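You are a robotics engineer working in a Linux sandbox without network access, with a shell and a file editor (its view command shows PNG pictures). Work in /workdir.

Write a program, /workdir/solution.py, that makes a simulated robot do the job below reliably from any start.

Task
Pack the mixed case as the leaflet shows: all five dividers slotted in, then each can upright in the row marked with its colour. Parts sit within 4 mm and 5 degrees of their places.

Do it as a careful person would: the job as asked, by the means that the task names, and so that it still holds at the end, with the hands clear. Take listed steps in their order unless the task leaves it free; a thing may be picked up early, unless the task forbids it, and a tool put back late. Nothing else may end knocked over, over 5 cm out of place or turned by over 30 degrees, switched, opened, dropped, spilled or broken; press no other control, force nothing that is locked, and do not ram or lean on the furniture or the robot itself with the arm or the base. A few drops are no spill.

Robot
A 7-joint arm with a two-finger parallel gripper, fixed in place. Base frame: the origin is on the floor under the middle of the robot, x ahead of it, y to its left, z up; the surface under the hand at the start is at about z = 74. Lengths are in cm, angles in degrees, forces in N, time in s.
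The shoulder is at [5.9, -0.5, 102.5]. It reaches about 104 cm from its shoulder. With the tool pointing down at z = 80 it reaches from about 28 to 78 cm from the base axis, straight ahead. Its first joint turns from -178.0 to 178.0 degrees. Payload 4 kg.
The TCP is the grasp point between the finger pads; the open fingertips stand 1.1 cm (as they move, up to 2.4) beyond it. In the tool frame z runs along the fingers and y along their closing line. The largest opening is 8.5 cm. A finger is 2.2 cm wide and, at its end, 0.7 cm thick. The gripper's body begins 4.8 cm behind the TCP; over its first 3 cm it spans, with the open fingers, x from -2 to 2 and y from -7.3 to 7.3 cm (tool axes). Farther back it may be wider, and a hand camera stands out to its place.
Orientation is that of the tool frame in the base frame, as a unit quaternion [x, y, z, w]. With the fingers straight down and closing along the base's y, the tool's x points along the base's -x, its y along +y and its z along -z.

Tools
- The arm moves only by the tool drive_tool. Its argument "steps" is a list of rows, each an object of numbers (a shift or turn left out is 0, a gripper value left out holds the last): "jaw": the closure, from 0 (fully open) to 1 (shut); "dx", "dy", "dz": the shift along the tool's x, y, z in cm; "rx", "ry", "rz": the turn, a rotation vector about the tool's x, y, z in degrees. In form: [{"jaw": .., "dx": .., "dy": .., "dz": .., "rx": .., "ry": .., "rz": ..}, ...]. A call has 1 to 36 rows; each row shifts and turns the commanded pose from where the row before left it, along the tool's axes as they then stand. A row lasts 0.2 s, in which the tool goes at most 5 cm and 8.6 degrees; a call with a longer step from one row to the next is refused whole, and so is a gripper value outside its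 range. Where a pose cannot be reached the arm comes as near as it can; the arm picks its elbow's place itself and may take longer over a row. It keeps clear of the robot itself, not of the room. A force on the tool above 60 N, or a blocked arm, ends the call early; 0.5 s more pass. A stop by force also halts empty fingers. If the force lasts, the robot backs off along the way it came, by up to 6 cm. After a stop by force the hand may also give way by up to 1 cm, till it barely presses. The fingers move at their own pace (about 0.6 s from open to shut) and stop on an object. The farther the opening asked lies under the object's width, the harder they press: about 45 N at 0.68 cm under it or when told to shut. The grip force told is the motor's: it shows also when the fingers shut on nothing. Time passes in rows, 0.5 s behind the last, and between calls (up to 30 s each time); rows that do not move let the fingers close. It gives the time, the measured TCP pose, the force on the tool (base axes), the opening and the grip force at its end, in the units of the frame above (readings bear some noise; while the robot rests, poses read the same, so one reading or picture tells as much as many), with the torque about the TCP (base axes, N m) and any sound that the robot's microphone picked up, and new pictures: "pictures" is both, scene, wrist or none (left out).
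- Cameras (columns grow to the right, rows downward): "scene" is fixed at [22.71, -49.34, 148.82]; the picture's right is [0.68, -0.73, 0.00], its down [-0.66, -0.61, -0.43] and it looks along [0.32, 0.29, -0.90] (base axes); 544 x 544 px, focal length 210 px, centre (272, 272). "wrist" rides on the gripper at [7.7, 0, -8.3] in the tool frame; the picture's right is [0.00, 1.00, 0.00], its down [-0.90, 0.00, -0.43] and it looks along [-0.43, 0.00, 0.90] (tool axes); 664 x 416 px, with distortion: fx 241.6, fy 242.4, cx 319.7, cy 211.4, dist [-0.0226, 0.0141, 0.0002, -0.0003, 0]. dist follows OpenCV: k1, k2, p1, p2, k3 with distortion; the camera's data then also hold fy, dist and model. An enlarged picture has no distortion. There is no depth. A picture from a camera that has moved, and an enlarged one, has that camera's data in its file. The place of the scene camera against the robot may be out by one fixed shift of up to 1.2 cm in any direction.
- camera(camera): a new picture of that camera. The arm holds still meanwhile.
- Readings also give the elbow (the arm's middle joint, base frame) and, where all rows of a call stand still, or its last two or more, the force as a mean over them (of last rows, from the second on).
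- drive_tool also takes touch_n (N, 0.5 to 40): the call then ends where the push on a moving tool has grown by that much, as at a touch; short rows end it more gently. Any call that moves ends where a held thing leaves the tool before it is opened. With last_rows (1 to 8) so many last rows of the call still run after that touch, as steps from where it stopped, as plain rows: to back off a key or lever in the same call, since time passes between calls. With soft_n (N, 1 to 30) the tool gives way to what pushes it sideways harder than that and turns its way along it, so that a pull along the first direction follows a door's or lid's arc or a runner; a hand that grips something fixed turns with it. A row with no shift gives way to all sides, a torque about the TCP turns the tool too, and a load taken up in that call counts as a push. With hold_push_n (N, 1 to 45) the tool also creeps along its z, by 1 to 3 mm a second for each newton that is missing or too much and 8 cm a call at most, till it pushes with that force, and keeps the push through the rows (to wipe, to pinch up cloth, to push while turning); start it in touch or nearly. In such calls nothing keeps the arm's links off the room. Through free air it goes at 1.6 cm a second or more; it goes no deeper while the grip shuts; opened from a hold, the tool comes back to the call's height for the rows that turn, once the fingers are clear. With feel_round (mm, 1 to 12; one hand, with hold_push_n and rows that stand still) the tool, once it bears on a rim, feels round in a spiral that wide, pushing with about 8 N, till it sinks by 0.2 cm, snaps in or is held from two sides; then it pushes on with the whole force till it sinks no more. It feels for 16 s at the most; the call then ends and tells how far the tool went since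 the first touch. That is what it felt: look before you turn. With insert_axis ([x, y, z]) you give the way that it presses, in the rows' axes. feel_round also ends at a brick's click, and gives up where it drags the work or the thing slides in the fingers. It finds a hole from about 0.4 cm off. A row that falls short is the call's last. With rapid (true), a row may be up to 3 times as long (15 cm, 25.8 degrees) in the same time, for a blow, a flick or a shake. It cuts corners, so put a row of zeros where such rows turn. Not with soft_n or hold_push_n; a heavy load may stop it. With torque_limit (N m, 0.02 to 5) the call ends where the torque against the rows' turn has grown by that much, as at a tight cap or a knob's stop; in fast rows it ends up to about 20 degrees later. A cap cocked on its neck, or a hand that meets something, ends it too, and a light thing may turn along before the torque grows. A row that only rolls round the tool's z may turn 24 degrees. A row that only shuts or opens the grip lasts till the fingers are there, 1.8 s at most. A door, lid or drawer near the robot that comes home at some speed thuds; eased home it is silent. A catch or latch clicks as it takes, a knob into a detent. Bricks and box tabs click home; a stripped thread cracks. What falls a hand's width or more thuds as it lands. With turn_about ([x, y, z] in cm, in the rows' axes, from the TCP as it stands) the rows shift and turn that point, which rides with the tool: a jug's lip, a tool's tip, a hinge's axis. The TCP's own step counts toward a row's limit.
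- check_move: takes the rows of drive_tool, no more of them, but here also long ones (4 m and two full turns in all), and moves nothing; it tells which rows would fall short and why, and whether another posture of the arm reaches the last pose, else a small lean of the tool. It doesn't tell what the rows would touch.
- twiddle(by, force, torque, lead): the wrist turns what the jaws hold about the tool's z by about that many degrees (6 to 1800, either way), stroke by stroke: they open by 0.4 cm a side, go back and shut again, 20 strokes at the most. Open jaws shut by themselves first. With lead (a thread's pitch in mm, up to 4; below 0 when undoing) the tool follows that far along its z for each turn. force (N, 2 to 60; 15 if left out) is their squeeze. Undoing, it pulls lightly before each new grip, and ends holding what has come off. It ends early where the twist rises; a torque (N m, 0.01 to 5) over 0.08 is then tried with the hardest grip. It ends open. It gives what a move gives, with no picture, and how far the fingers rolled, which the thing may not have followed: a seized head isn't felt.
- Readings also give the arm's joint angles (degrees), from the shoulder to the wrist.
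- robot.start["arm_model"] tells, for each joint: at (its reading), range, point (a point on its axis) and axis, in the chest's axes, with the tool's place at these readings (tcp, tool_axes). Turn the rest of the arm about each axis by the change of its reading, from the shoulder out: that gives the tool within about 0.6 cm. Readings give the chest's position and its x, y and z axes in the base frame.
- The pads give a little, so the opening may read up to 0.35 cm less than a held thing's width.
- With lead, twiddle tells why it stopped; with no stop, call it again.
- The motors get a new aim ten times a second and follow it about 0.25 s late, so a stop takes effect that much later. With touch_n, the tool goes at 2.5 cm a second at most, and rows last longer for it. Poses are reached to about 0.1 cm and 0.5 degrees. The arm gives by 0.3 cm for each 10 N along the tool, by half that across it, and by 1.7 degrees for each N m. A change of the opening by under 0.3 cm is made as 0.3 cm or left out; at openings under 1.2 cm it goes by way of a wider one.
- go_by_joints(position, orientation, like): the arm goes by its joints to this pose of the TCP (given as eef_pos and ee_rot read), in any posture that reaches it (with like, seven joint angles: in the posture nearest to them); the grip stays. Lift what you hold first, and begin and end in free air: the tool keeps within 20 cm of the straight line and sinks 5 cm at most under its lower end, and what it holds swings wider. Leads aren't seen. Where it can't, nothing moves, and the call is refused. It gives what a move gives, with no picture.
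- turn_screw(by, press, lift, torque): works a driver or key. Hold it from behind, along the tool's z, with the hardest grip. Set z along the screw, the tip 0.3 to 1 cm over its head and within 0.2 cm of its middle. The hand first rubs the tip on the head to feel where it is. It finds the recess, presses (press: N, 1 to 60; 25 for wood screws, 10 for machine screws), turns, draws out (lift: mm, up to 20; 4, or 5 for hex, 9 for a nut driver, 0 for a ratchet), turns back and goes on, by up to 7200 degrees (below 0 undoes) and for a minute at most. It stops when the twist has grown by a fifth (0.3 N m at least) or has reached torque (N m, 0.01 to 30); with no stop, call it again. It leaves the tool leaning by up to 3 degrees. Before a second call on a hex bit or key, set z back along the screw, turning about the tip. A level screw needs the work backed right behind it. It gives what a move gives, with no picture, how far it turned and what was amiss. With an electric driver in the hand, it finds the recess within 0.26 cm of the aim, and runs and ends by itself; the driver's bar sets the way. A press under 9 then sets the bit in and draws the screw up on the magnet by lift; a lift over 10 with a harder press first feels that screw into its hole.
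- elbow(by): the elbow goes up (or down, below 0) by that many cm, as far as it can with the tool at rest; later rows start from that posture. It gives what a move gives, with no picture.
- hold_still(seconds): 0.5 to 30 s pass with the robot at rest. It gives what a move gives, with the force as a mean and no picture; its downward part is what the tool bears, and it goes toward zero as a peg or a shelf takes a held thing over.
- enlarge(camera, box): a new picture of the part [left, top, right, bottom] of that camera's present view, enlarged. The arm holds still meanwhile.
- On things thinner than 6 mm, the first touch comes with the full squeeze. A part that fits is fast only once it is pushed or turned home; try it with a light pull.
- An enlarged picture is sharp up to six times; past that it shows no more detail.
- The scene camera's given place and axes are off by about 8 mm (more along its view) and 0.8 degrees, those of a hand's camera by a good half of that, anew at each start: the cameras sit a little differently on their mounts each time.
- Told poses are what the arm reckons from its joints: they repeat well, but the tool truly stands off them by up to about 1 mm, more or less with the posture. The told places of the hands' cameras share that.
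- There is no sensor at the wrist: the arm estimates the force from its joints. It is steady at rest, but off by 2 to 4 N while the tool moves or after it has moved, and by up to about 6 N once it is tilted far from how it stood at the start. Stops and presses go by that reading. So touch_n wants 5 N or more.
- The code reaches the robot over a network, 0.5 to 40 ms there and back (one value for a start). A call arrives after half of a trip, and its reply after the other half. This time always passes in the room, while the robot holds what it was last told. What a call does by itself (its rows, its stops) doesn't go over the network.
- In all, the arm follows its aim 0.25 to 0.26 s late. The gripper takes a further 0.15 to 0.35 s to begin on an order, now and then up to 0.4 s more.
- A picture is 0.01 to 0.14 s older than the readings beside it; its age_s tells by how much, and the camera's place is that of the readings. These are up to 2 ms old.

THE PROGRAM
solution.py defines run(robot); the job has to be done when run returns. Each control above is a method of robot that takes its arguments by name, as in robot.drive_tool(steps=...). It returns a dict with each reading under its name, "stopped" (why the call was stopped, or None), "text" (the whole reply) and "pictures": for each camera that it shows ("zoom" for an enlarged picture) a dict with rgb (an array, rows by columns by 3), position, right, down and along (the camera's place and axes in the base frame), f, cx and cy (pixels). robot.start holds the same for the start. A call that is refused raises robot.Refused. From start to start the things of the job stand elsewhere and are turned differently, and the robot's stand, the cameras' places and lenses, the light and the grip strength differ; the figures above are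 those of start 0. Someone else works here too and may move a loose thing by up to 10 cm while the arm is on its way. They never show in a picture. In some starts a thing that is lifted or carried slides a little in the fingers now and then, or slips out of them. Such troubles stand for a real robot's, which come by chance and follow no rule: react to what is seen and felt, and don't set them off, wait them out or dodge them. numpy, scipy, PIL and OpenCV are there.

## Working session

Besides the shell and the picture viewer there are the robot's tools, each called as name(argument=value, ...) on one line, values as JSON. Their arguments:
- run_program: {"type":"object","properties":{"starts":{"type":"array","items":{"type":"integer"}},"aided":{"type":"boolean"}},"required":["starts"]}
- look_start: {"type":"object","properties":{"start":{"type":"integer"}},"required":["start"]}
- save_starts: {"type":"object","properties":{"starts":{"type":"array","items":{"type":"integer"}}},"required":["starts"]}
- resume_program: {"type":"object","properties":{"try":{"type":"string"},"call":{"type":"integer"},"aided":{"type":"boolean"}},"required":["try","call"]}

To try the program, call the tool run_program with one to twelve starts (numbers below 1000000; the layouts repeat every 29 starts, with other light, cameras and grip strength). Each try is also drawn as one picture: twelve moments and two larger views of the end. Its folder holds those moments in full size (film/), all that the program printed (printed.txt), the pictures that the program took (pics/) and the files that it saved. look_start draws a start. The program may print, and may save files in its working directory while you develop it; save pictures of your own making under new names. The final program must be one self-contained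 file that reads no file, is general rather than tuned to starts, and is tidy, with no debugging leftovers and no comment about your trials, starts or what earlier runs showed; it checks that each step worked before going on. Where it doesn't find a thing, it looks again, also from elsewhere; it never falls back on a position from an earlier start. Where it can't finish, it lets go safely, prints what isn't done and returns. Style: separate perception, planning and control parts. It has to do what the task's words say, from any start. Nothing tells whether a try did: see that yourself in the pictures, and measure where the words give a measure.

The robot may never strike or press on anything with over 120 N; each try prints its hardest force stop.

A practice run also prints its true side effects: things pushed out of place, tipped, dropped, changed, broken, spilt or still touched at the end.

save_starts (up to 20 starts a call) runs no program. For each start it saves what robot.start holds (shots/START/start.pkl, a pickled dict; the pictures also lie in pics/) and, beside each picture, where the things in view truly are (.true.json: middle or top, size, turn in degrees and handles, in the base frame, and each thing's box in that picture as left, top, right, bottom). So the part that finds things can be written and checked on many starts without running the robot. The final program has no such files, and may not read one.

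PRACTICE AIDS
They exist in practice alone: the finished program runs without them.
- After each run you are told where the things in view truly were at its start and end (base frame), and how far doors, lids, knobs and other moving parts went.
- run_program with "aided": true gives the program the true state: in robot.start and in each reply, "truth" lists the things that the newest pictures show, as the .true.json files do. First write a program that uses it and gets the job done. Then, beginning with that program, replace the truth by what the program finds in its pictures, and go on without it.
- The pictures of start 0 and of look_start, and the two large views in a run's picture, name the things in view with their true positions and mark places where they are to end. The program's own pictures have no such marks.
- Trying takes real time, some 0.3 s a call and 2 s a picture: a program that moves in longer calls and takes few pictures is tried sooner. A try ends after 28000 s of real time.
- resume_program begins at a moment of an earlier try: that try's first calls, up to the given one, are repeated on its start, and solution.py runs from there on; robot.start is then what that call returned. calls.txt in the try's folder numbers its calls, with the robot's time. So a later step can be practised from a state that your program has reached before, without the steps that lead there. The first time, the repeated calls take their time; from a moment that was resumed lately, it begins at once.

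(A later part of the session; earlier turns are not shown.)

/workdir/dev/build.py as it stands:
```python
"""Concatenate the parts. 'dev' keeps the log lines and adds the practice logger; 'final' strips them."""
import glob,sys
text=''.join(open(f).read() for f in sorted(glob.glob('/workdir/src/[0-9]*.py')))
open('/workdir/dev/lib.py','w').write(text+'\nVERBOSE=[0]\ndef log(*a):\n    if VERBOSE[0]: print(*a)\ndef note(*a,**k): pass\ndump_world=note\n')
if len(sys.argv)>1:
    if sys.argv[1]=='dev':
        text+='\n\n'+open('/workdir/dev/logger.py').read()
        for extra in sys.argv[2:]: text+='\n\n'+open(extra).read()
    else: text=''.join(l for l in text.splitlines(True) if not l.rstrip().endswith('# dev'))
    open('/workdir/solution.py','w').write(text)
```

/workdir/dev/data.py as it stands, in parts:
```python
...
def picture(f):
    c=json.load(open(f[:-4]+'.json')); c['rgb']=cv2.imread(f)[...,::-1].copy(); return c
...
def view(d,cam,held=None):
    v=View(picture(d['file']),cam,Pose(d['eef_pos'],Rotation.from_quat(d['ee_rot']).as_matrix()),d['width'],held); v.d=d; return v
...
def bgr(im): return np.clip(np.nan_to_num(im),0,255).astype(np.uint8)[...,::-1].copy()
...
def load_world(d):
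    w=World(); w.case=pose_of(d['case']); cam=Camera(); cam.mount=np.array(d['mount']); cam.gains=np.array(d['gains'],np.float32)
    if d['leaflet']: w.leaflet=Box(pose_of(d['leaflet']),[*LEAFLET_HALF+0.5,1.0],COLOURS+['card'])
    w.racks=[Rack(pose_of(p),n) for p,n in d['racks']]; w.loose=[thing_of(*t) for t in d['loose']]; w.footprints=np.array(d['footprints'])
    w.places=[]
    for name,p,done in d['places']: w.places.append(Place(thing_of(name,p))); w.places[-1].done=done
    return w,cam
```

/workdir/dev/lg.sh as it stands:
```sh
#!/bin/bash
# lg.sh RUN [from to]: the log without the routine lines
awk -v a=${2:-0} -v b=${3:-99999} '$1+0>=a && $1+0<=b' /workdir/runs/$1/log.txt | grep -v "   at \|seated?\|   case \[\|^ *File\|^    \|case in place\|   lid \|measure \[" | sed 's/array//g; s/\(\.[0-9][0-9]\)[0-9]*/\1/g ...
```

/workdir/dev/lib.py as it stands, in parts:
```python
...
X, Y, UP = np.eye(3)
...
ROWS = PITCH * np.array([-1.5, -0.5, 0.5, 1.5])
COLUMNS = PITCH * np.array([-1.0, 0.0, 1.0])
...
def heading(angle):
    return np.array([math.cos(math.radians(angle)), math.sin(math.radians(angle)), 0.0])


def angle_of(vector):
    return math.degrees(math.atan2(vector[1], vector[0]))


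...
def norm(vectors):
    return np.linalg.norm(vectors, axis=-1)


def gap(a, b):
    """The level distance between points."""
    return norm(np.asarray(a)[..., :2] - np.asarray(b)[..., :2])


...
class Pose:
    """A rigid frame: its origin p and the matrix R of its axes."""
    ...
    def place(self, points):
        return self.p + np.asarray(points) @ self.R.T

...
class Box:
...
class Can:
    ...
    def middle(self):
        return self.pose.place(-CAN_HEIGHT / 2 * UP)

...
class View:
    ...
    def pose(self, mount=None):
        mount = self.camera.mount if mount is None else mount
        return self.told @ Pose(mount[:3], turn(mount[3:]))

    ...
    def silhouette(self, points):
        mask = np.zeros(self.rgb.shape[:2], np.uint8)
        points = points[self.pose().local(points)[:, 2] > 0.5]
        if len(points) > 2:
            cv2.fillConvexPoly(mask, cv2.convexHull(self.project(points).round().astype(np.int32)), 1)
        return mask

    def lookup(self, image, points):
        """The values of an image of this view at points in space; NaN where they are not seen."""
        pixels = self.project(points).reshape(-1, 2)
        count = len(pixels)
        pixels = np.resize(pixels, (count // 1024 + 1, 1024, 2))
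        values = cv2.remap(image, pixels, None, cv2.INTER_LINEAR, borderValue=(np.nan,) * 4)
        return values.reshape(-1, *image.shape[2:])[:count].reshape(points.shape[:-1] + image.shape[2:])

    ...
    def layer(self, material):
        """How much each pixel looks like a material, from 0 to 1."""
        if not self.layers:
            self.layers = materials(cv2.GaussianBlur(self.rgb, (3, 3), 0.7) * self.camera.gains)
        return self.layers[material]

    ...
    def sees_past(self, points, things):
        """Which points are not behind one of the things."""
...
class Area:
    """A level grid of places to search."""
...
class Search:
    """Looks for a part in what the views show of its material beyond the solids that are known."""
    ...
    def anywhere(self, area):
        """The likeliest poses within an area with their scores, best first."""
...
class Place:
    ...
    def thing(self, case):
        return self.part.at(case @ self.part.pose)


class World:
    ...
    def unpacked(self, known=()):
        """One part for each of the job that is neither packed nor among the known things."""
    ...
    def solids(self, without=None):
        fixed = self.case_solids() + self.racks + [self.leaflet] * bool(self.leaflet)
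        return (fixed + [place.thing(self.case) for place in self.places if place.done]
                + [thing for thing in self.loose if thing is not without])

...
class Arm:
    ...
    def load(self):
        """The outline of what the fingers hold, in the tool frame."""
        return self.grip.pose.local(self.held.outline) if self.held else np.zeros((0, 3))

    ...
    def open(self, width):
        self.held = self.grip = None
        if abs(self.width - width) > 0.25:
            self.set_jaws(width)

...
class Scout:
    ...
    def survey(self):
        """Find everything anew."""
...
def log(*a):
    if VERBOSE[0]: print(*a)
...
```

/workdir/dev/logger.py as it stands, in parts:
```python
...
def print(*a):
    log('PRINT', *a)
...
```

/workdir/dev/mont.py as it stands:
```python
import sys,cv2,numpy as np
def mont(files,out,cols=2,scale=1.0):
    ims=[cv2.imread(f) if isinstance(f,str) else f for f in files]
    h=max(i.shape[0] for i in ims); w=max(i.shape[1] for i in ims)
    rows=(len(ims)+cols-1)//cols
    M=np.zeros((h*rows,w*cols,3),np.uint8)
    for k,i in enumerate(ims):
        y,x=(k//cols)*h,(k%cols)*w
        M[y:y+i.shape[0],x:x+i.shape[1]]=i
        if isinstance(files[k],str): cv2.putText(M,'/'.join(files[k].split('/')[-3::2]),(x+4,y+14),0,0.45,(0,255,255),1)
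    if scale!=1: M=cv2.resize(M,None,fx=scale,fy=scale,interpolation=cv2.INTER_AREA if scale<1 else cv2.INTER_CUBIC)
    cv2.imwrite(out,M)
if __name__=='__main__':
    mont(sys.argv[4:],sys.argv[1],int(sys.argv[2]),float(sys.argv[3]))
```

```bash
cd /workdir; awk '$1+0>=626 && $1+0<=656' runs/021_start31/log.txt | cut -c1-190;  awk '$1+0>=785 && $1+0<=806' runs/021_start31/log.txt | cut -c1-190; cd dev; python3 - <<'E'
import json,numpy as np
D=json.load(open('/workdir/runs/021_start31/data.json'))
for d in D:
    if 626<=d['n']<=655 or 786<=d['n']<=803:
        if 'by' in d: print(d['n'],d['t'],d['call'],d['by'][:3],d['eef_pos'],d['force'],[ (t['centre'][:2],t['yaw']) for t in d.get('truth') or [] if 'case' in t['name']])
E
```

```text
626   case in place 0.28
627    at [ 38.35 -12.26  99.97] err [ 0.01 -0.05  0.05] 0.5 w 6.6 
628    at [ 38.33 -12.18  99.85] err [-0.01  0.03 -0.07] 0.4 w 6.6 
629    at [ 38.36 -12.12  86.96] err [0.02 0.09 1.19] 0.3 w 6.6 stopped in row 29: the force on the tool changed by as much 
629  SEAT -0.01
631    at [ 38.43 -12.18  92.  ] err [ 0.04  0.   -0.01] 0.1 w 7.64 
632    at [ 38.34 -12.11  96.  ] err [-0.08  0.09  0.  ] 0.0 w 7.64 
634    at [ 39.31  -9.95 106.47] err [ 0.12  0.04 -0.06] 0.4 w 8.52 
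635   case [45.75 -9.55] 82.06 found [40. 94.] of [ 40. 114.] lids 0
635   lid [ 0.15 -0.03  0.  ] 0.97
635 RIGHT red can [ 38.74 -28.27  77.46]
636    at [ 23.99 -26.56 103.13] err [-0.04  0.04  0.07] 0.6 w 8.52 
638    at [ 37.18 -42.92 102.93] err [ 0.11  0.07 -0.13] 0.5 w 8.52 
640    at [ 50.3  -28.46 102.28] err [-0.01 -0.02 -0.02] 0.2 w 8.52 
642    at [ 40.37 -13.58 103.08] err [-0.05 -0.03  0.02] 0.3 w 8.52 
643   ends [-0.03, 0.27]
643  examine red can 0.46 [ 38.78 -26.87  77.26] yaw -98 tilt 90 4
643 RIGHT red can [ 38.78 -26.87  77.26]
643 FILL black can [-10.8   7.2]
643 FILL black can [-10.8   0. ]
643 FILL black can [-10.8  -7.2]
643 FILL red can [-3.6  0. ]
643  pick red can [ 39.1  -49.15  89.7 ] grip [-0.  -0.  -3.1] 6.6 8.5 False 0.0 tool (array([ 0., -0.,  0.]), 29.999999999999986) -> [ 45.25 -13.11  90.1 ] [0. 0. 1.] (array([ 0., -0.,  0.]
644    at [ 39.08 -49.09  95.54] err [-0.02  0.06 -0.06] 0.5 w 8.52 
645   measure [0.05 0.05 0.  ] 0.95
646    at [ 39.2  -49.08  92.62] err [0.05 0.02 0.02] 0.3 w 8.52 
647    at [ 39.2  -49.12  86.63] err [ 0.05 -0.02  0.03] 0.3 w 8.52 
648    grip 6.52
649    at [ 39.18 -49.12  92.1 ] err [-0.05 -0.02 -0.07] 0.1 w 6.52 
650    at [ 45.28 -13.06  99.84] err [-0.02  0.01 -0.13] 0.3 w 6.52 
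651   case in place -0.06
651 PRINT Looking again: the case is no longer where it was.
652    at [ 39.35 -49.12  92.19] err [ 0.12 -0.02  0.02] 0.2 w 6.52 
653    at [ 39.26 -49.08  86.61] err [0.03 0.02 1.14] 0.2 w 6.52 stopped in row 14: the force on the tool changed by as much 
653  SEAT -0.06
655    at [ 39.2  -49.07  91.67] err [-0.06  0.02  0.05] 0.1 w 7.68 
656    at [ 39.22 -49.14  95.62] err [ 0.02 -0.07 -0.05] 0.0 w 7.68 
785   case in place 0.39
786    at [41.47 -7.4  99.78] err [ 0.06 -0.05  0.02] 0.2 w 6.6 
787    at [41.35 -7.27 99.7 ] err [-0.06  0.08 -0.06] 0.5 w 6.6 
788    at [41.46 -7.31 86.98] err [0.05 0.04 1.19] 0.2 w 6.6 stopped in row 28: the force on the tool changed by as much 
788  SEAT -0.01
790    at [41.39 -7.29 91.96] err [-0.08  0.06 -0.03] 0.1 w 7.64 
791    at [41.44 -7.29 95.97] err [0.06 0.03 0.01] 0.0 w 7.64 
793    at [ 36.06  -6.76 106.51] err [-0.09  0.08 -0.02] 0.7 w 8.52 
794   case [41.7  -3.75] 87.92 found [ 48. 104.] of [ 50. 111.] lids 1
794   lid [-0.1  -0.07  0.  ] 0.98
794 FILL black can [-10.8   7.2]
794 FILL black can [-10.8   0. ]
794 FILL black can [-10.8  -7.2]
794 FILL red can [-3.6 -7.2]
794  pick red can [ 61.4 -26.7  89.7] grip [-0.  -0.  -3.1] 6.6 8.5 False 0.0 tool (array([ 0., -0.,  0.]), -135.00000000000003) -> [48.76 -7.61 90.1 ] [0. 0. 1.] (array([ 0., -0.,  0.]), -1
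795    at [ 61.33 -26.83  95.26] err [-0.07 -0.13 -0.34] 0.9 w 8.52 
796   measure [ 0.02 -0.18  0.  ] 0.93
797    at [ 61.41 -26.83  92.63] err [-0.01  0.04  0.03] 0.3 w 8.52 
798    at [ 61.44 -26.87  86.64] err [0.02 0.   0.04] 0.5 w 8.52 
799    grip 6.6
800    at [ 61.44 -26.84  92.18] err [-0.01  0.02  0.02] 0.0 w 6.52 
801    at [48.72 -7.54 99.91] err [-0.06  0.05 -0.04] 0.3 w 6.52 
802   case in place 0.05
802 PRINT Looking again: the case is no longer where it was.
803    at [ 61.5  -26.82  92.09] err [ 0.05  0.04 -0.07] 0.2 w 6.52 
804    at [ 61.53 -26.86  87.61] err [0.08 0.   2.16] 0.2 w 6.52 stopped in row 12: the force on the tool changed by as much 
804  SEAT 0.96
806    at [ 61.51 -26.94  92.67] err [ 0.06 -0.06  0.01] 0.0 w 7.68 
626 1251.3 camera ['look', 'check_case', 'pack'] [38.28, -12.23, 99.92] [1.0, 0.4, -3.0] [([45.6, -9.4], -98.0)]
627 1252.1 drive_tool ['drive', 'move', 'settle'] [38.35, -12.26, 99.97] [-0.5, 0.8, -4.5] []
628 1252.8 drive_tool ['drive', 'move', 'settle'] [38.33, -12.18, 99.85] [-1.1, -0.1, -4.2] []
629 1259.1 drive_tool ['drive', 'feel', 'lower'] [38.36, -12.12, 86.96] [-1.6, 0.7, -1.9] []
630 1260.2 drive_tool ['set_jaws', 'open', 'release'] [38.39, -12.16, 87.01] [-0.7, 0.4, 0.8] []
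631 1261.6 drive_tool ['drive', 'move', 'release'] [38.43, -12.18, 92.0] [0.2, 0.2, 0.8] []
632 1262.5 drive_tool ['drive', 'move', 'release'] [38.34, -12.11, 96.0] [0.2, 0.0, -0.1] []
633 1263.5 drive_tool ['set_jaws', 'open', 'views_from'] [38.33, -12.15, 95.99] [0.0, 0.5, 0.3] []
634 1265.3 drive_tool ['drive', 'views_from', 'confirm'] [39.31, -9.95, 106.47] [-0.4, -1.0, 1.6] []
635 1265.3 camera ['look', 'views_from', 'confirm'] [39.31, -9.95, 106.47] [-0.4, -1.0, 1.6] [([45.6, -9.4], -98.0)]
636 1274.8 drive_tool ['drive', 'views_from', 'views_round'] [23.99, -26.56, 103.13] [0.1, -0.4, -0.1] []
637 1274.8 camera ['look', 'views_from', 'views_round'] [23.99, -26.56, 103.13] [0.1, -0.4, -0.1] [([45.6, -9.4], -98.0)]
638 1278.2 drive_tool ['drive', 'views_from', 'views_round'] [37.18, -42.92, 102.93] [1.5, 1.6, 1.2] []
639 1278.2 camera ['look', 'views_from', 'views_round'] [37.18, -42.92, 102.93] [1.5, 1.6, 1.2] [([45.6, -9.4], -98.0)]
640 1281.8 drive_tool ['drive', 'views_from', 'views_round'] [50.3, -28.46, 102.28] [-1.2, 0.3, 2.1] []
641 1281.8 camera ['look', 'views_from', 'views_round'] [50.3, -28.46, 102.28] [-1.2, 0.3, 2.1] [([45.6, -9.4], -98.0)]
642 1285.1 drive_tool ['drive', 'views_from', 'views_round'] [40.37, -13.58, 103.08] [-1.1, 0.2, 0.6] []
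643 1285.1 camera ['look', 'views_from', 'views_round'] [40.37, -13.58, 103.08] [-1.1, 0.2, 0.6] [([45.6, -9.4], -98.0)]
644 1292.3 drive_tool ['drive', 'move', 'pick'] [39.08, -49.09, 95.54] [0.9, 0.0, 1.0] []
645 1292.3 camera ['look', 'measure_can', 'pick'] [39.08, -49.09, 95.54] [0.9, 0.0, 1.0] [([45.6, -9.4], -98.0)]
646 1293.3 drive_tool ['drive', 'move', 'pick'] [39.2, -49.08, 92.62] [-1.4, -0.4, 0.8] []
647 1296.5 drive_tool ['drive', 'feel', 'pick'] [39.2, -49.12, 86.63] [0.8, 0.5, 1.3] []
648 1298.3 drive_tool ['set_jaws', 'take', 'pick'] [39.23, -49.1, 86.67] [-2.4, 0.2, 0.2] []
649 1300.7 drive_tool ['drive', 'pick', 'pack'] [39.18, -49.12, 92.1] [-0.5, 0.1, -4.7] []
650 1307.1 drive_tool ['drive', 'move', 'carry'] [45.28, -13.06, 99.84] [-0.3, 0.1, -3.8] []
651 1307.1 camera ['look', 'check_case', 'pack'] [45.28, -13.06, 99.84] [-0.3, 0.1, -3.8] [([41.5, -3.6], -92.0)]
652 1313.6 drive_tool ['drive', 'move', 'carry'] [39.35, -49.12, 92.19] [-0.3, 0.4, -2.6] []
653 1317.0 drive_tool ['drive', 'feel', 'lower'] [39.26, -49.08, 86.61] [-0.9, 1.2, -1.1] []
654 1318.2 drive_tool ['set_jaws', 'open', 'release'] [39.25, -49.09, 86.62] [-0.5, -0.1, 0.9] []
655 1319.5 drive_tool ['drive', 'move', 'release'] [39.2, -49.07, 91.67] [-0.6, 1.3, 0.9] []
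786 1576.5 drive_tool ['drive', 'move', 'settle'] [41.47, -7.4, 99.78] [0.1, 0.6, -4.1] []
787 1577.2 drive_tool ['drive', 'move', 'settle'] [41.35, -7.27, 99.7] [0.0, -0.7, -3.7] []
788 1583.3 drive_tool ['drive', 'feel', 'lower'] [41.46, -7.31, 86.98] [0.1, 0.2, -1.3] []
789 1584.5 drive_tool ['set_jaws', 'open', 'release'] [41.48, -7.31, 86.99] [1.1, 0.1, 1.0] []
790 1585.8 drive_tool ['drive', 'move', 'release'] [41.39, -7.29, 91.96] [0.4, 0.6, -0.2] []
791 1586.9 drive_tool ['drive', 'move', 'release'] [41.44, -7.29, 95.97] [0.5, 0.1, 1.0] []
792 1588.1 drive_tool ['set_jaws', 'open', 'views_from'] [41.44, -7.29, 95.97] [0.5, 0.3, 1.1] []
793 1589.3 drive_tool ['drive', 'views_from', 'confirm'] [36.06, -6.76, 106.51] [0.7, 0.1, 0.6] []
794 1589.3 camera ['look', 'views_from', 'confirm'] [36.06, -6.76, 106.51] [0.7, 0.1, 0.6] [([41.5, -3.6], -92.0)]
795 1596.9 drive_tool ['drive', 'move', 'pick'] [61.33, -26.83, 95.26] [-0.9, 0.7, 1.0] []
796 1596.9 camera ['look', 'measure_can', 'pick'] [61.33, -26.83, 95.26] [-0.9, 0.7, 1.0] [([41.5, -3.6], -92.0)]
797 1597.9 drive_tool ['drive', 'move', 'pick'] [61.41, -26.83, 92.63] [-0.4, 0.4, 0.6] []
798 1601.0 drive_tool ['drive', 'feel', 'pick'] [61.44, -26.87, 86.64] [0.0, 0.4, 2.2] []
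799 1602.9 drive_tool ['set_jaws', 'take', 'pick'] [61.45, -26.86, 86.65] [0.0, 0.0, 2.4] []
800 1604.4 drive_tool ['drive', 'pick', 'pack'] [61.44, -26.84, 92.18] [0.2, 0.5, -4.4] []
801 1607.9 drive_tool ['drive', 'move', 'carry'] [48.72, -7.54, 99.91] [1.6, -0.3, -3.5] []
802 1607.9 camera ['look', 'check_case', 'pack'] [48.72, -7.54, 99.91] [1.6, -0.3, -3.5] [([39.8, -2.7], -95.0)]
803 1611.7 drive_tool ['drive', 'move', 'carry'] [61.5, -26.82, 92.09] [1.0, 0.4, -2.1] []
```

```bash
cd /workdir/dev; cat > t43.py <<'E'
from data import *
def hsv(c):
    c=c[np.isfinite(c).all(1)].astype(np.float32)
    return c
for run in sorted(glob.glob('/workdir/runs/02[01]_*')):
    D=load(run); idx=[i for i,d in enumerate(D) if d.get('note')=='survey']
    for i in idx:
        w,cam=load_world(D[i])
        if not all(p.done for p in w.places[:5]): continue
        E=[]
        for e in D[:i][::-1]:
            if e.get('note') in ('pick','survey'): break
            if 'file' in e and 'survey' in e['by'] and 'find_missing' not in e['by']: E.append(e)
        V=[view(e,cam) for e in E]; A=[];B=[];T=[]
        sol=w.solids()
        for v in V:
            v.layer('black'); img=cv2.GaussianBlur(v.rgb,(3,3),0.7)*cam.gains; tab=v.layers['table']>0.8
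            if tab.sum()<2000: continue
            ref=np.median(img[tab].max(-1)); T.append(np.median(img[tab],0)/ref)
            for c in w.loose:
                if c.name=='black can' and c.standing:
                    a=angle_of(v.pose().p-c.pose.p)
                    if gap(v.pose().p,c.pose.p)<12: continue
                    P=np.array([c.pose.p+3.3*heading(a+s)-z*UP for s in (-40,-20,0,20,40) for z in range(3,14)])
                    P=P[v.sees_past(P,[s for s in sol if s is not c])]
                    if len(P): A.append(hsv(v.lookup(img,P))/ref)
            P=np.array([w.case.place([r+dx,c+dy,74.4]) for r in ROWS for c in COLUMNS for dx in(-2,0,2) for dy in (-2,0,2)])
            P=P[v.sees_past(P,sol[1:])]
            if len(P): B.append(hsv(v.lookup(img,P))/ref)
        if not A or not B: continue
        A,B=np.vstack(A),np.vstack(B)
        f=lambda X:(np.percentile(X.max(1),[10,50,80]).round(2),np.percentile(np.log((X[:,0]+.05)/(X[:,2]+.05)),[10,50,80]).round(2))
        print(run[14:],'can',*f(A),'cell',*f(B),'table',np.median(T,0)); break
E
python3 t43.py
```

```text
020_start33 can [0.24 0.51 0.72] [-0.29 -0.1   0.1 ] cell [0.31 0.37 0.4 ] [0.13 0.18 0.19] table [0.7  0.84 1.  ]
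020_start34 can [0.21 0.39 0.55] [-0.32 -0.12  0.14] cell [0.34 0.39 0.43] [0.11 0.16 0.2 ] table [0.7  0.83 1.  ]
020_start36 can [0.22 0.4  0.66] [-0.31 -0.19  0.05] cell [0.32 0.36 0.4 ] [0.1  0.12 0.15] table [0.69 0.83 1.  ]
020_start43 can [0.28 0.36 0.46] [-0.28 -0.1   0.08] cell [0.36 0.41 0.44] [0.13 0.21 0.26] table [0.7  0.84 1.  ]
020_start44 can [0.19 0.34 0.57] [-0.3  -0.16 -0.01] cell [0.27 0.33 0.36] [0.1  0.14 0.16] table [0.69 0.84 1.  ]
020_start46 can [0.29 0.38 0.55] [-0.21  0.05  0.22] cell [0.31 0.38 0.41] [0.11 0.14 0.16] table [0.7  0.84 1.  ]
021_start31 can [0.22 0.4  0.5 ] [-0.31 -0.05  0.26] cell [0.32 0.39 0.46] [0.13 0.22 0.29] table [0.7  0.83 1.  ]
021_start39 can [0.23 0.41 0.57] [-0.33 -0.16  0.02] cell [0.36 0.44 0.51] [0.09 0.15 0.2 ] table [0.7  0.83 1.  ]
021_start41 can [0.26 0.4  0.57] [-0.36 -0.21  0.05] cell [0.36 0.45 0.5 ] [0.07 0.13 0.17] table [0.7  0.84 1.  ]
021_start45 can [0.22 0.35 0.51] [-0.29  0.01  0.23] cell [0.34 0.42 0.47] [0.08 0.14 0.2 ] table [0.69 0.83 1.  ]
021_start48 can [0.3  0.44 0.58] [-0.37 -0.12  0.18] cell [0.36 0.44 0.49] [0.05 0.1  0.13] table [0.68 0.83 1.  ]
```

```bash
cd /workdir/dev; cat > t45.py <<'E'
from data import *
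D=load('021_start39'); d=[d for d in D if d.get('note')=='survey'][1]; w,cam=load_world(d)
P=[p for p in D if 'file' in p and 160<=p['n']<=186]
out=[]
B=[Box(Pose([-5,-2,58]),[22,26,18]),Box(Pose([-5,0,70]),[17,17,3])]
for k in (0,1,2,3,4,5,7,9,11):
    v=view(P[k],cam); im=bgr(v.unmasked*1.5)
    for b,c in zip(B,[(0,0,255),(0,255,0)]):
        m=v.silhouette(b.pose.place(b.outline)); cs,_=cv2.findContours(m,0,1); cv2.drawContours(im,cs,-1,c,1)
    out.append(im)
mont(out,'/tmp/m.png',3,0.9)
E
rm -f /tmp/m.png; python3 t45.py
```

```text
(no output)
```

View /tmp/m.png

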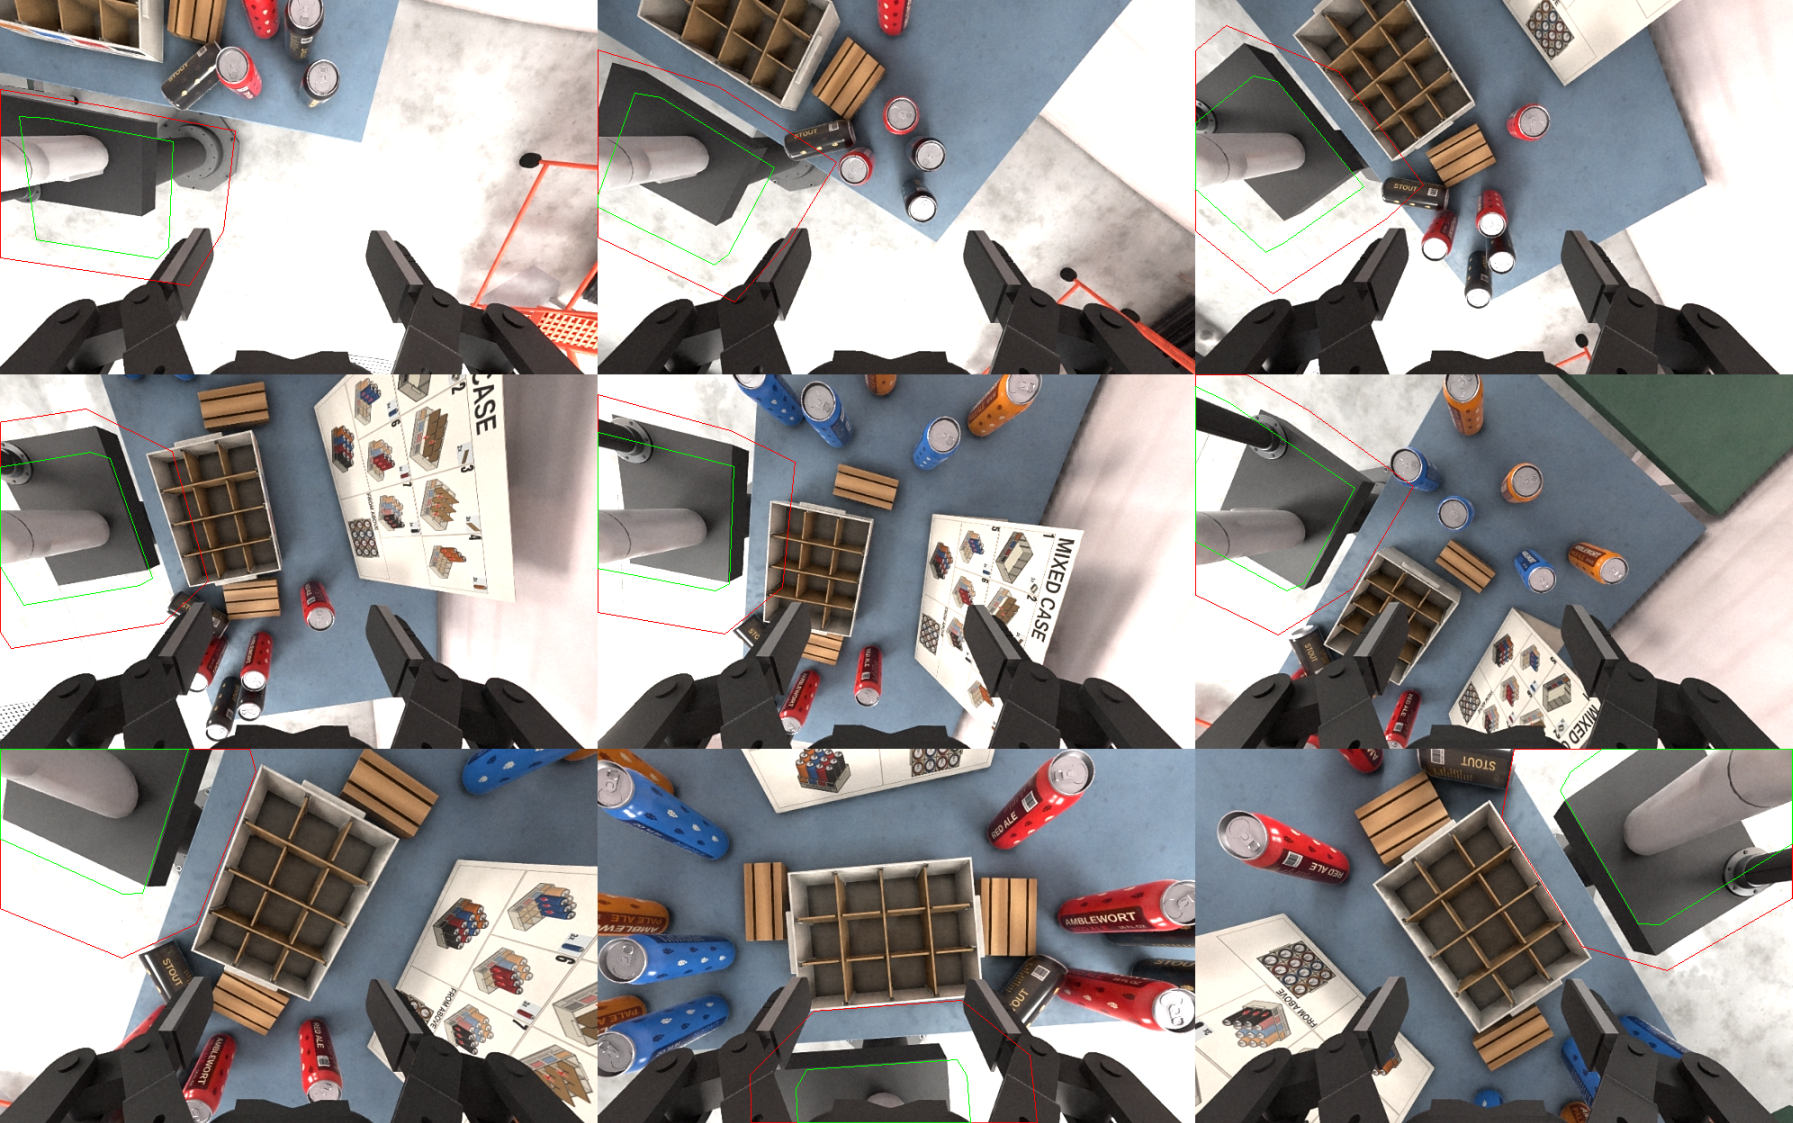

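```bash
cd /workdir; for s in 30 37 38 40; do echo == $s; W=230 dev/lg.sh 021_start$s | grep -v "FILL\|SEAT\|  grip\| grip 0\| grip 6\| ends\|PROBE\| pick " | sed 's/np.float64//g; s/\[ *-\?0\.[0-9]* .*86.86\]//' | head -24; done
```

```text
== 30
 0 MODE div
 26 survey [50.03 -6.27] 7.6  [0, 0, 0, 0, 0] strays [] missing []
 37 DROP long divider row 1 of 12 [50.9, 7.75, 91.86]
 38 PRINT Looking again: the long divider slipped out of the fingers.
 65 survey [50.03 -6.27] 7.56  [0, 0, 0, 0, 0] strays [] missing []
 76 DROP long divider row 9 of 11 [50.51, -9.82, 91.72]
 77 PRINT Looking again: the long divider slipped out of the fingers.
104 search long divider [((0.13), ([49.81, 13.88, 75.73]))]
112 examine long divider 0.22 [49.96 13.92 76.65] yaw -12 tilt 100 4
128 search long divider [((0.13), ([48.47, 14.08, 76.21]))]
136 examine long divider 0.24 [48.64 14.15 76.89] yaw 165 tilt 104 4
136 survey [50.02 -6.33] 7.35  [0, 0, 0, 0, 0] strays [] missing ['long divider']
146 DROP long divider row 0 of 15 [52.82, 11.25, 85.27]
147 PRINT Looking again: the long divider slipped out of the fingers.
174 search long divider [((0.46), ([51.04, 10.9 , 76.77]))]
182 examine long divider 0.73 [50.96 10.91 76.9 ] yaw -4 tilt 90 4
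182 search long divider []
198 search long divider []
198 survey [50.04 -6.34] 7.32  [0, 0, 0, 0, 0] strays [('long divider', ([50.96, 10.91, 76.9 ]))] missing ['long divider']
198 RIGHT long divider [50.96 10.91 76.9 ]
205 alarm 6.64
205 PRINT Looking again: the long divider slipped out of the fingers.
232 search long divider [((0.45), ([51.05, 11.3 , 76.72])), ((0.21), ([46.32, 11.72, 77.11]))]
240 examine long divider 0.73 [50.88 11.31 76.86] yaw 173 tilt 90 4
== 37
 0 MODE div
 26 survey [48.33 -2.18] 97.26  [0, 0, 0, 0, 0] strays [] missing []
 61 DROP long divider row 18 of 21 [44.81, -2.93, 91.82]
 62 PRINT Looking again: the long divider slipped out of the fingers.
 89 search long divider []
105 search long divider []
105 survey [48.37 -2.28] 97.18  [1, 0, 0, 0, 0] strays [] missing ['long divider']
105 PRINT Looking again: no part that is left can be moved.
131 search long divider []
147 search long divider []
147 survey [48.36 -2.25] 97.19  [1, 0, 0, 0, 0] strays [] missing ['long divider']
148 PRINT Not packed: short divider, short divider, short divider, orange can, orange can, orange can, blue can, blue can, blue can, red can, red can, red can, black can, black can, black can, long divider.
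148 END 276.7 cpu 25 pics 58
== 38
 0 MODE div
 26 survey [50.68 -6.92] 85.81  [0, 0, 0, 0, 0] strays [] missing []
 61 DROP long divider row 0 of 20 [46.9, 11.36, 89.36]
 62 PRINT Looking again: the long divider slipped out of the fingers.
 89 search long divider [((0.45), ([47.02, 12.3 , 76.94])), ((0.15), ([39.5 , 12.04, 76.91]))]
 97 examine long divider 0.69 [46.97 12.29 76.99] yaw -178 tilt 90 4
 97 survey [50.77 -7.08] 85.78  [1, 0, 0, 0, 0] strays [('long divider', ([46.97, 12.29, 76.99]))] missing []
 97 RIGHT long divider [46.97 12.29 76.99]
 97 PRINT Looking again: no part that is left can be moved.
123 search long divider [((0.46), ([47.01, 12.3 , 76.93])), ((0.14), ([37.41, 12.01, 77.05]))]
131 examine long divider 0.69 [47.01 12.26 76.99] yaw 2 tilt 90 4
131 survey [50.77 -7.09] 85.78  [1, 0, 0, 0, 0] strays [('long divider', ([47.01, 12.26, 76.99]))] missing []
131 RIGHT long divider [47.01 12.26 76.99]
132 PRINT Not packed: short divider, short divider, short divider, orange can, orange can, orange can, blue can, blue can, blue can, red can, red can, red can, black can, black can, black can, long divider.
132 END 245.0 cpu 43 pics 52
== 40
 0 MODE div
 26 survey [54.75 0.11] 0.33  [0, 0, 0, 0, 0] strays [] missing []
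 36 DROP long divider row 1 of 10 [54.52, 10.33, 91.86]
 37 PRINT Looking again: the long divider slipped out of the fingers.
 64 survey [54.76 0.1 ] 0.34  [0, 0, 0, 0, 0] strays [] missing []
 74 DROP long divider row 5 of 10 [54.97, 1.04, 91.82]
 75 PRINT Looking again: the long divider slipped out of the fingers.
102 search long divider [((0.14), ([56.65, 17.46, 76.59]))]
110 examine long divider 0.23 [50.6 17.92 77.39] yaw -3 tilt 97 4
126 search long divider [((0.15), ([64.3 , 17.28, 76.63]))]
135 examine long divider 0.24 [64.27 17.77 77.84] yaw -178 tilt 104 4
135 survey [54.76 0.08] 0.37  [0, 0, 0, 0, 0] strays [] missing ['long divider']
159 PRINT Looking again: no part that is left can be moved.
185 search long divider [((0.58), ([54.85, 3.81, 81.75])), ((0.58), ([54.9 , 3.81, 81.78])), ((0.2), ([64.15, 16.94, 77.76])), ((0.11), ([ 53.17, -28.48, 79.63]))]
193 examine long divider 0.73 [54.74 3.8 81.84] yaw 179 tilt 90 4
193 search short divider [((0.25), ([60.5 , 17.6 , 76.32])), ((0.15), ([ 49.34, -27.9 , 78.22]))]
201 examine short divider 0.36 [60.66 17.44 77. ] yaw 179 tilt 102 4
201 survey [54.78 0.2 ] 0.32  [1, 0, 0, 0, 0] strays [('long divider', ([54.74, 3.8 , 81.84])), ('short divider', ([60.66, 17.44, 77. ]))] missing []
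201 RIGHT long divider [54.74 3.8 81.84]
201 RIGHT short divider [60.66 17.44 77. ]
202 PRINT Not packed: short divider, short divider, short divider, orange can, orange can, orange can, blue can, blue can, blue can, red can, red can, red can, black can, black can, black can, long divider.
202 END 390.6 cpu 71 pics 81
```

```bash
cd /workdir/dev; cat > t46.py <<'E'
from data import *
out=[]
for a in sys.argv[1:]:
    run,n=a.split(':'); D=load(run); P=[p for p in D if 'file' in p and p['n']<=int(n)]
    print(run,[(t['name'],t['centre'],t['yaw'],t['tilt']) for t in P[-1]['truth'] if 'long' in t['name']])
    out+=[bgr(picture(p['file'])['rgb']*1.3) for p in (P[-5],P[-3],P[-2])]
mont(out,'/tmp/m.png',3,0.95)
E
rm -f /tmp/m.png; python3 t46.py 021_start30:104 021_start37:89 021_start38:89 021_start40:102
```

```text
021_start30 [('long divider', [49.7, 16.1, 78.3], -14.0, 0), ('long divider', [50.5, -8.9, 77.9], 8.0, 0)]
021_start37 [('long divider', [44.3, -1.5, 81.6], -77.0, 17), ('long divider', [51.9, -1.9, 77.9], -83.0, 0)]
021_start38 [('long divider', [46.9, 12.2, 76.9], 2.0, 90), ('long divider', [54.3, -7.4, 77.9], 86.0, 0)]
021_start40 [('long divider', [57.4, 19.2, 78.3], -1.0, 0), ('long divider', [54.7, 4.1, 82.9], 0.0, 6)]
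```

View /tmp/m.png

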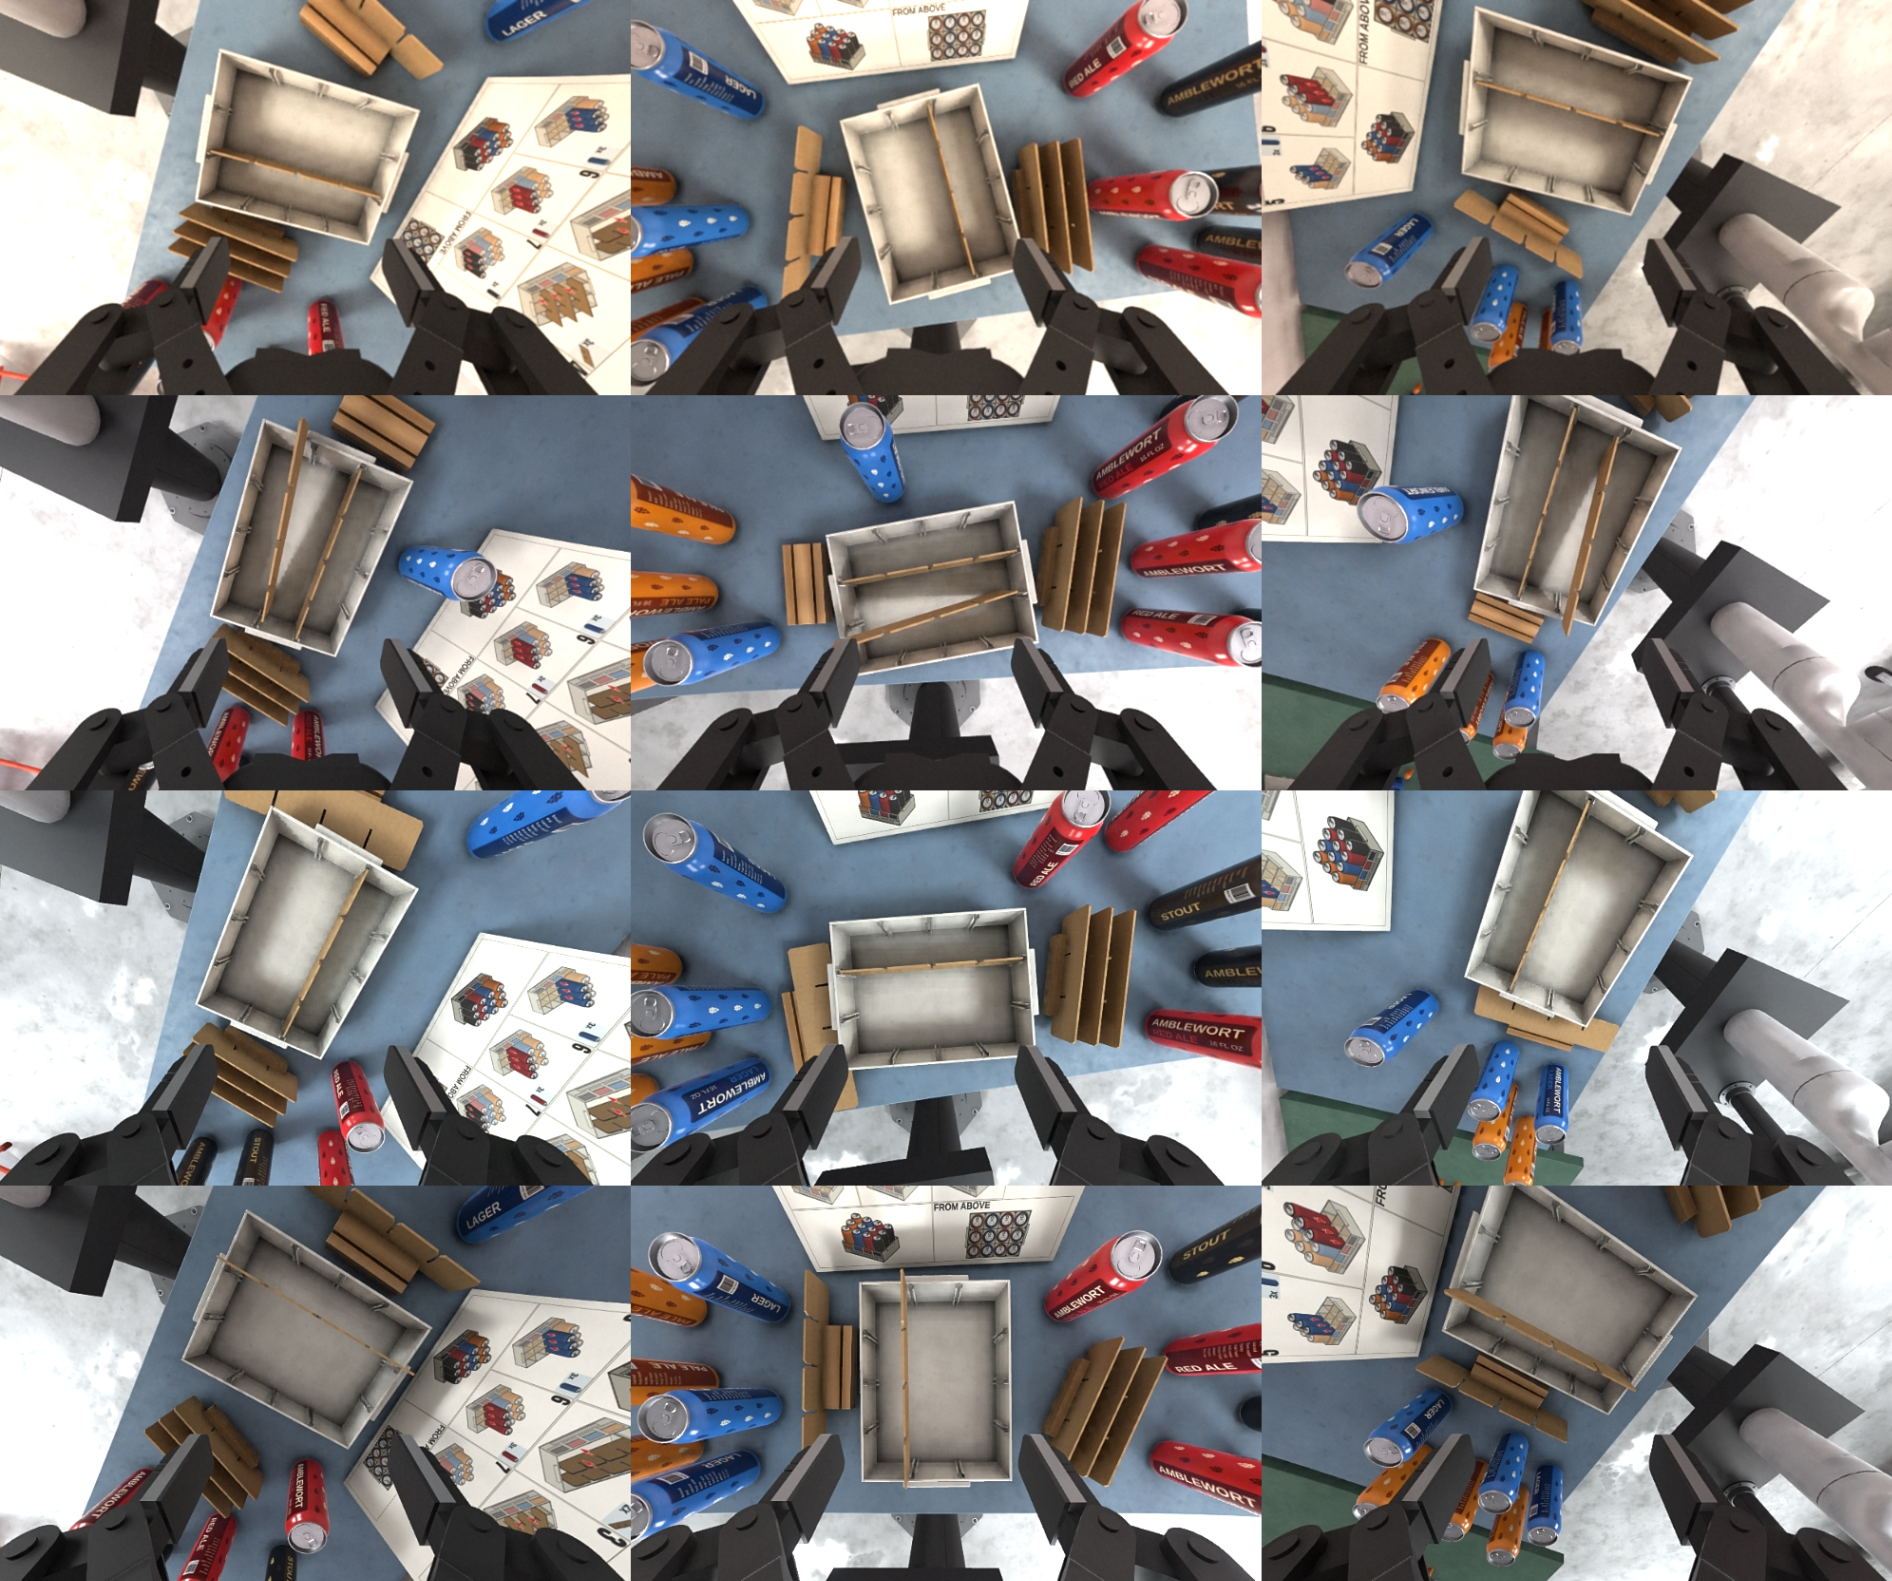

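```bash
cd /workdir/dev; cat > t44.py <<'E'
"""Search.anywhere on recorded first searches of each survey."""
from data import *
import lib
NAME={'orange':'pale ale','blue':'lager','red':'red ale','black':'stout'}
def events(run):
    D=load(run); prev=-1
    for i,d in enumerate(D):
        if d.get('note')!='survey': continue
        E=[]
        for e in D[:i][::-1]:
            if e.get('note') in ('pick','survey'): break
            if 'file' in e and 'survey' in e['by'] and 'find_missing' not in e['by']: E.append(e)
        w,cam=load_world(d); strays=w.strays(); w.loose=[t for t in w.loose if t not in strays]
        for name in sorted({p.name for p in w.unpacked(w.loose)}):
            yield d['n'],w,cam,E[::-1],[p for p in w.unpacked(w.loose) if p.name==name][0],[s for s in strays if s.name==name]
def truths(E,w,part):
    a,b=part.name.split(); key=part.name if b=='divider' else NAME[a]+' can'
    known=[t.middle for t in w.loose if t.name==part.name]+[p.thing(w.case).middle for p in w.places if p.done]
    return [(t['centre'],t['tilt']) for t in E[-1]['truth'] if t['name']==key and all(norm(k-t['centre'])>0.7 for k in known)]
if __name__=='__main__':
  for run in sorted(sum([glob.glob('/workdir/runs/'+a) for a in sys.argv[2:]],[])):
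    seen=set()
    for n,w,cam,E,part,strays in events(run):
        if sys.argv[1] not in part.name: continue
        T=truths(E,w,part); key=(part.name,str(np.round([t[0] for t in T],0)),len(w.loose) if not T else 0)
        if key in seen: continue
        seen.add(key); t0=time.time()
        V=[view(e,cam) for e in E]
        F=Search(V,part,w.solids()).anywhere(Area((24,-88),(95,66),1.5))
        print(run[14:],n,part.name,'truth',T,'|',*['%.2f%s%s'%(s,t.middle.round(0).astype(int).tolist(),'*' if any(norm(t.middle-c)<2.5 for c,_ in T) else '') for s,t in F],'%.0fs'%(time.time()-t0),flush=True)
E
ls ../runs | sed 's/_.*//' | uniq -c | tr '\n' ' '; (python3 t44.py divider '01[6-9]*' '02*' > /tmp/a_div.txt 2>&1 &  python3 t44.py can '01[6-9]*' '02*' > /tmp/a_can.txt 2>&1; wait); cat /tmp/a_div.txt /tmp/a_can.txt | cut -c1-220
```

```text
      1 002       1 003       1 004       1 005       1 006       1 007       6 008       1 009       8 010       2 011       6 012       2 013       2 014       6 015       1 016       1 017       2 018      10 019      10 020      10 021 Traceback (most recent call last):
  File "/workdir/dev/t44.py", line 23, in <module>
    for n,w,cam,E,part,strays in events(run):
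                                 ~~~~~~^^^^^
  File "/workdir/dev/t44.py", line 13, in events
    w,cam=load_world(d); strays=w.strays(); w.loose=[t for t in w.loose if t not in strays]
          ~~~~~~~~~~^^^
  File "/workdir/dev/data.py", line 47, in load_world
    w=World(); w.case=pose_of(d['case']); cam=Camera(); cam.mount=np.array(d['mount']); cam.gains=np.array(d['gains'],np.float32)
                              ~^^^^^^^^
KeyError: 'case'
Traceback (most recent call last):
  File "/workdir/dev/t44.py", line 23, in <module>
    for n,w,cam,E,part,strays in events(run):
                                 ~~~~~~^^^^^
  File "/workdir/dev/t44.py", line 13, in events
    w,cam=load_world(d); strays=w.strays(); w.loose=[t for t in w.loose if t not in strays]
          ~~~~~~~~~~^^^
  File "/workdir/dev/data.py", line 47, in load_world
    w=World(); w.case=pose_of(d['case']); cam=Camera(); cam.mount=np.array(d['mount']); cam.gains=np.array(d['gains'],np.float32)
                              ~^^^^^^^^
KeyError: 'case'
```

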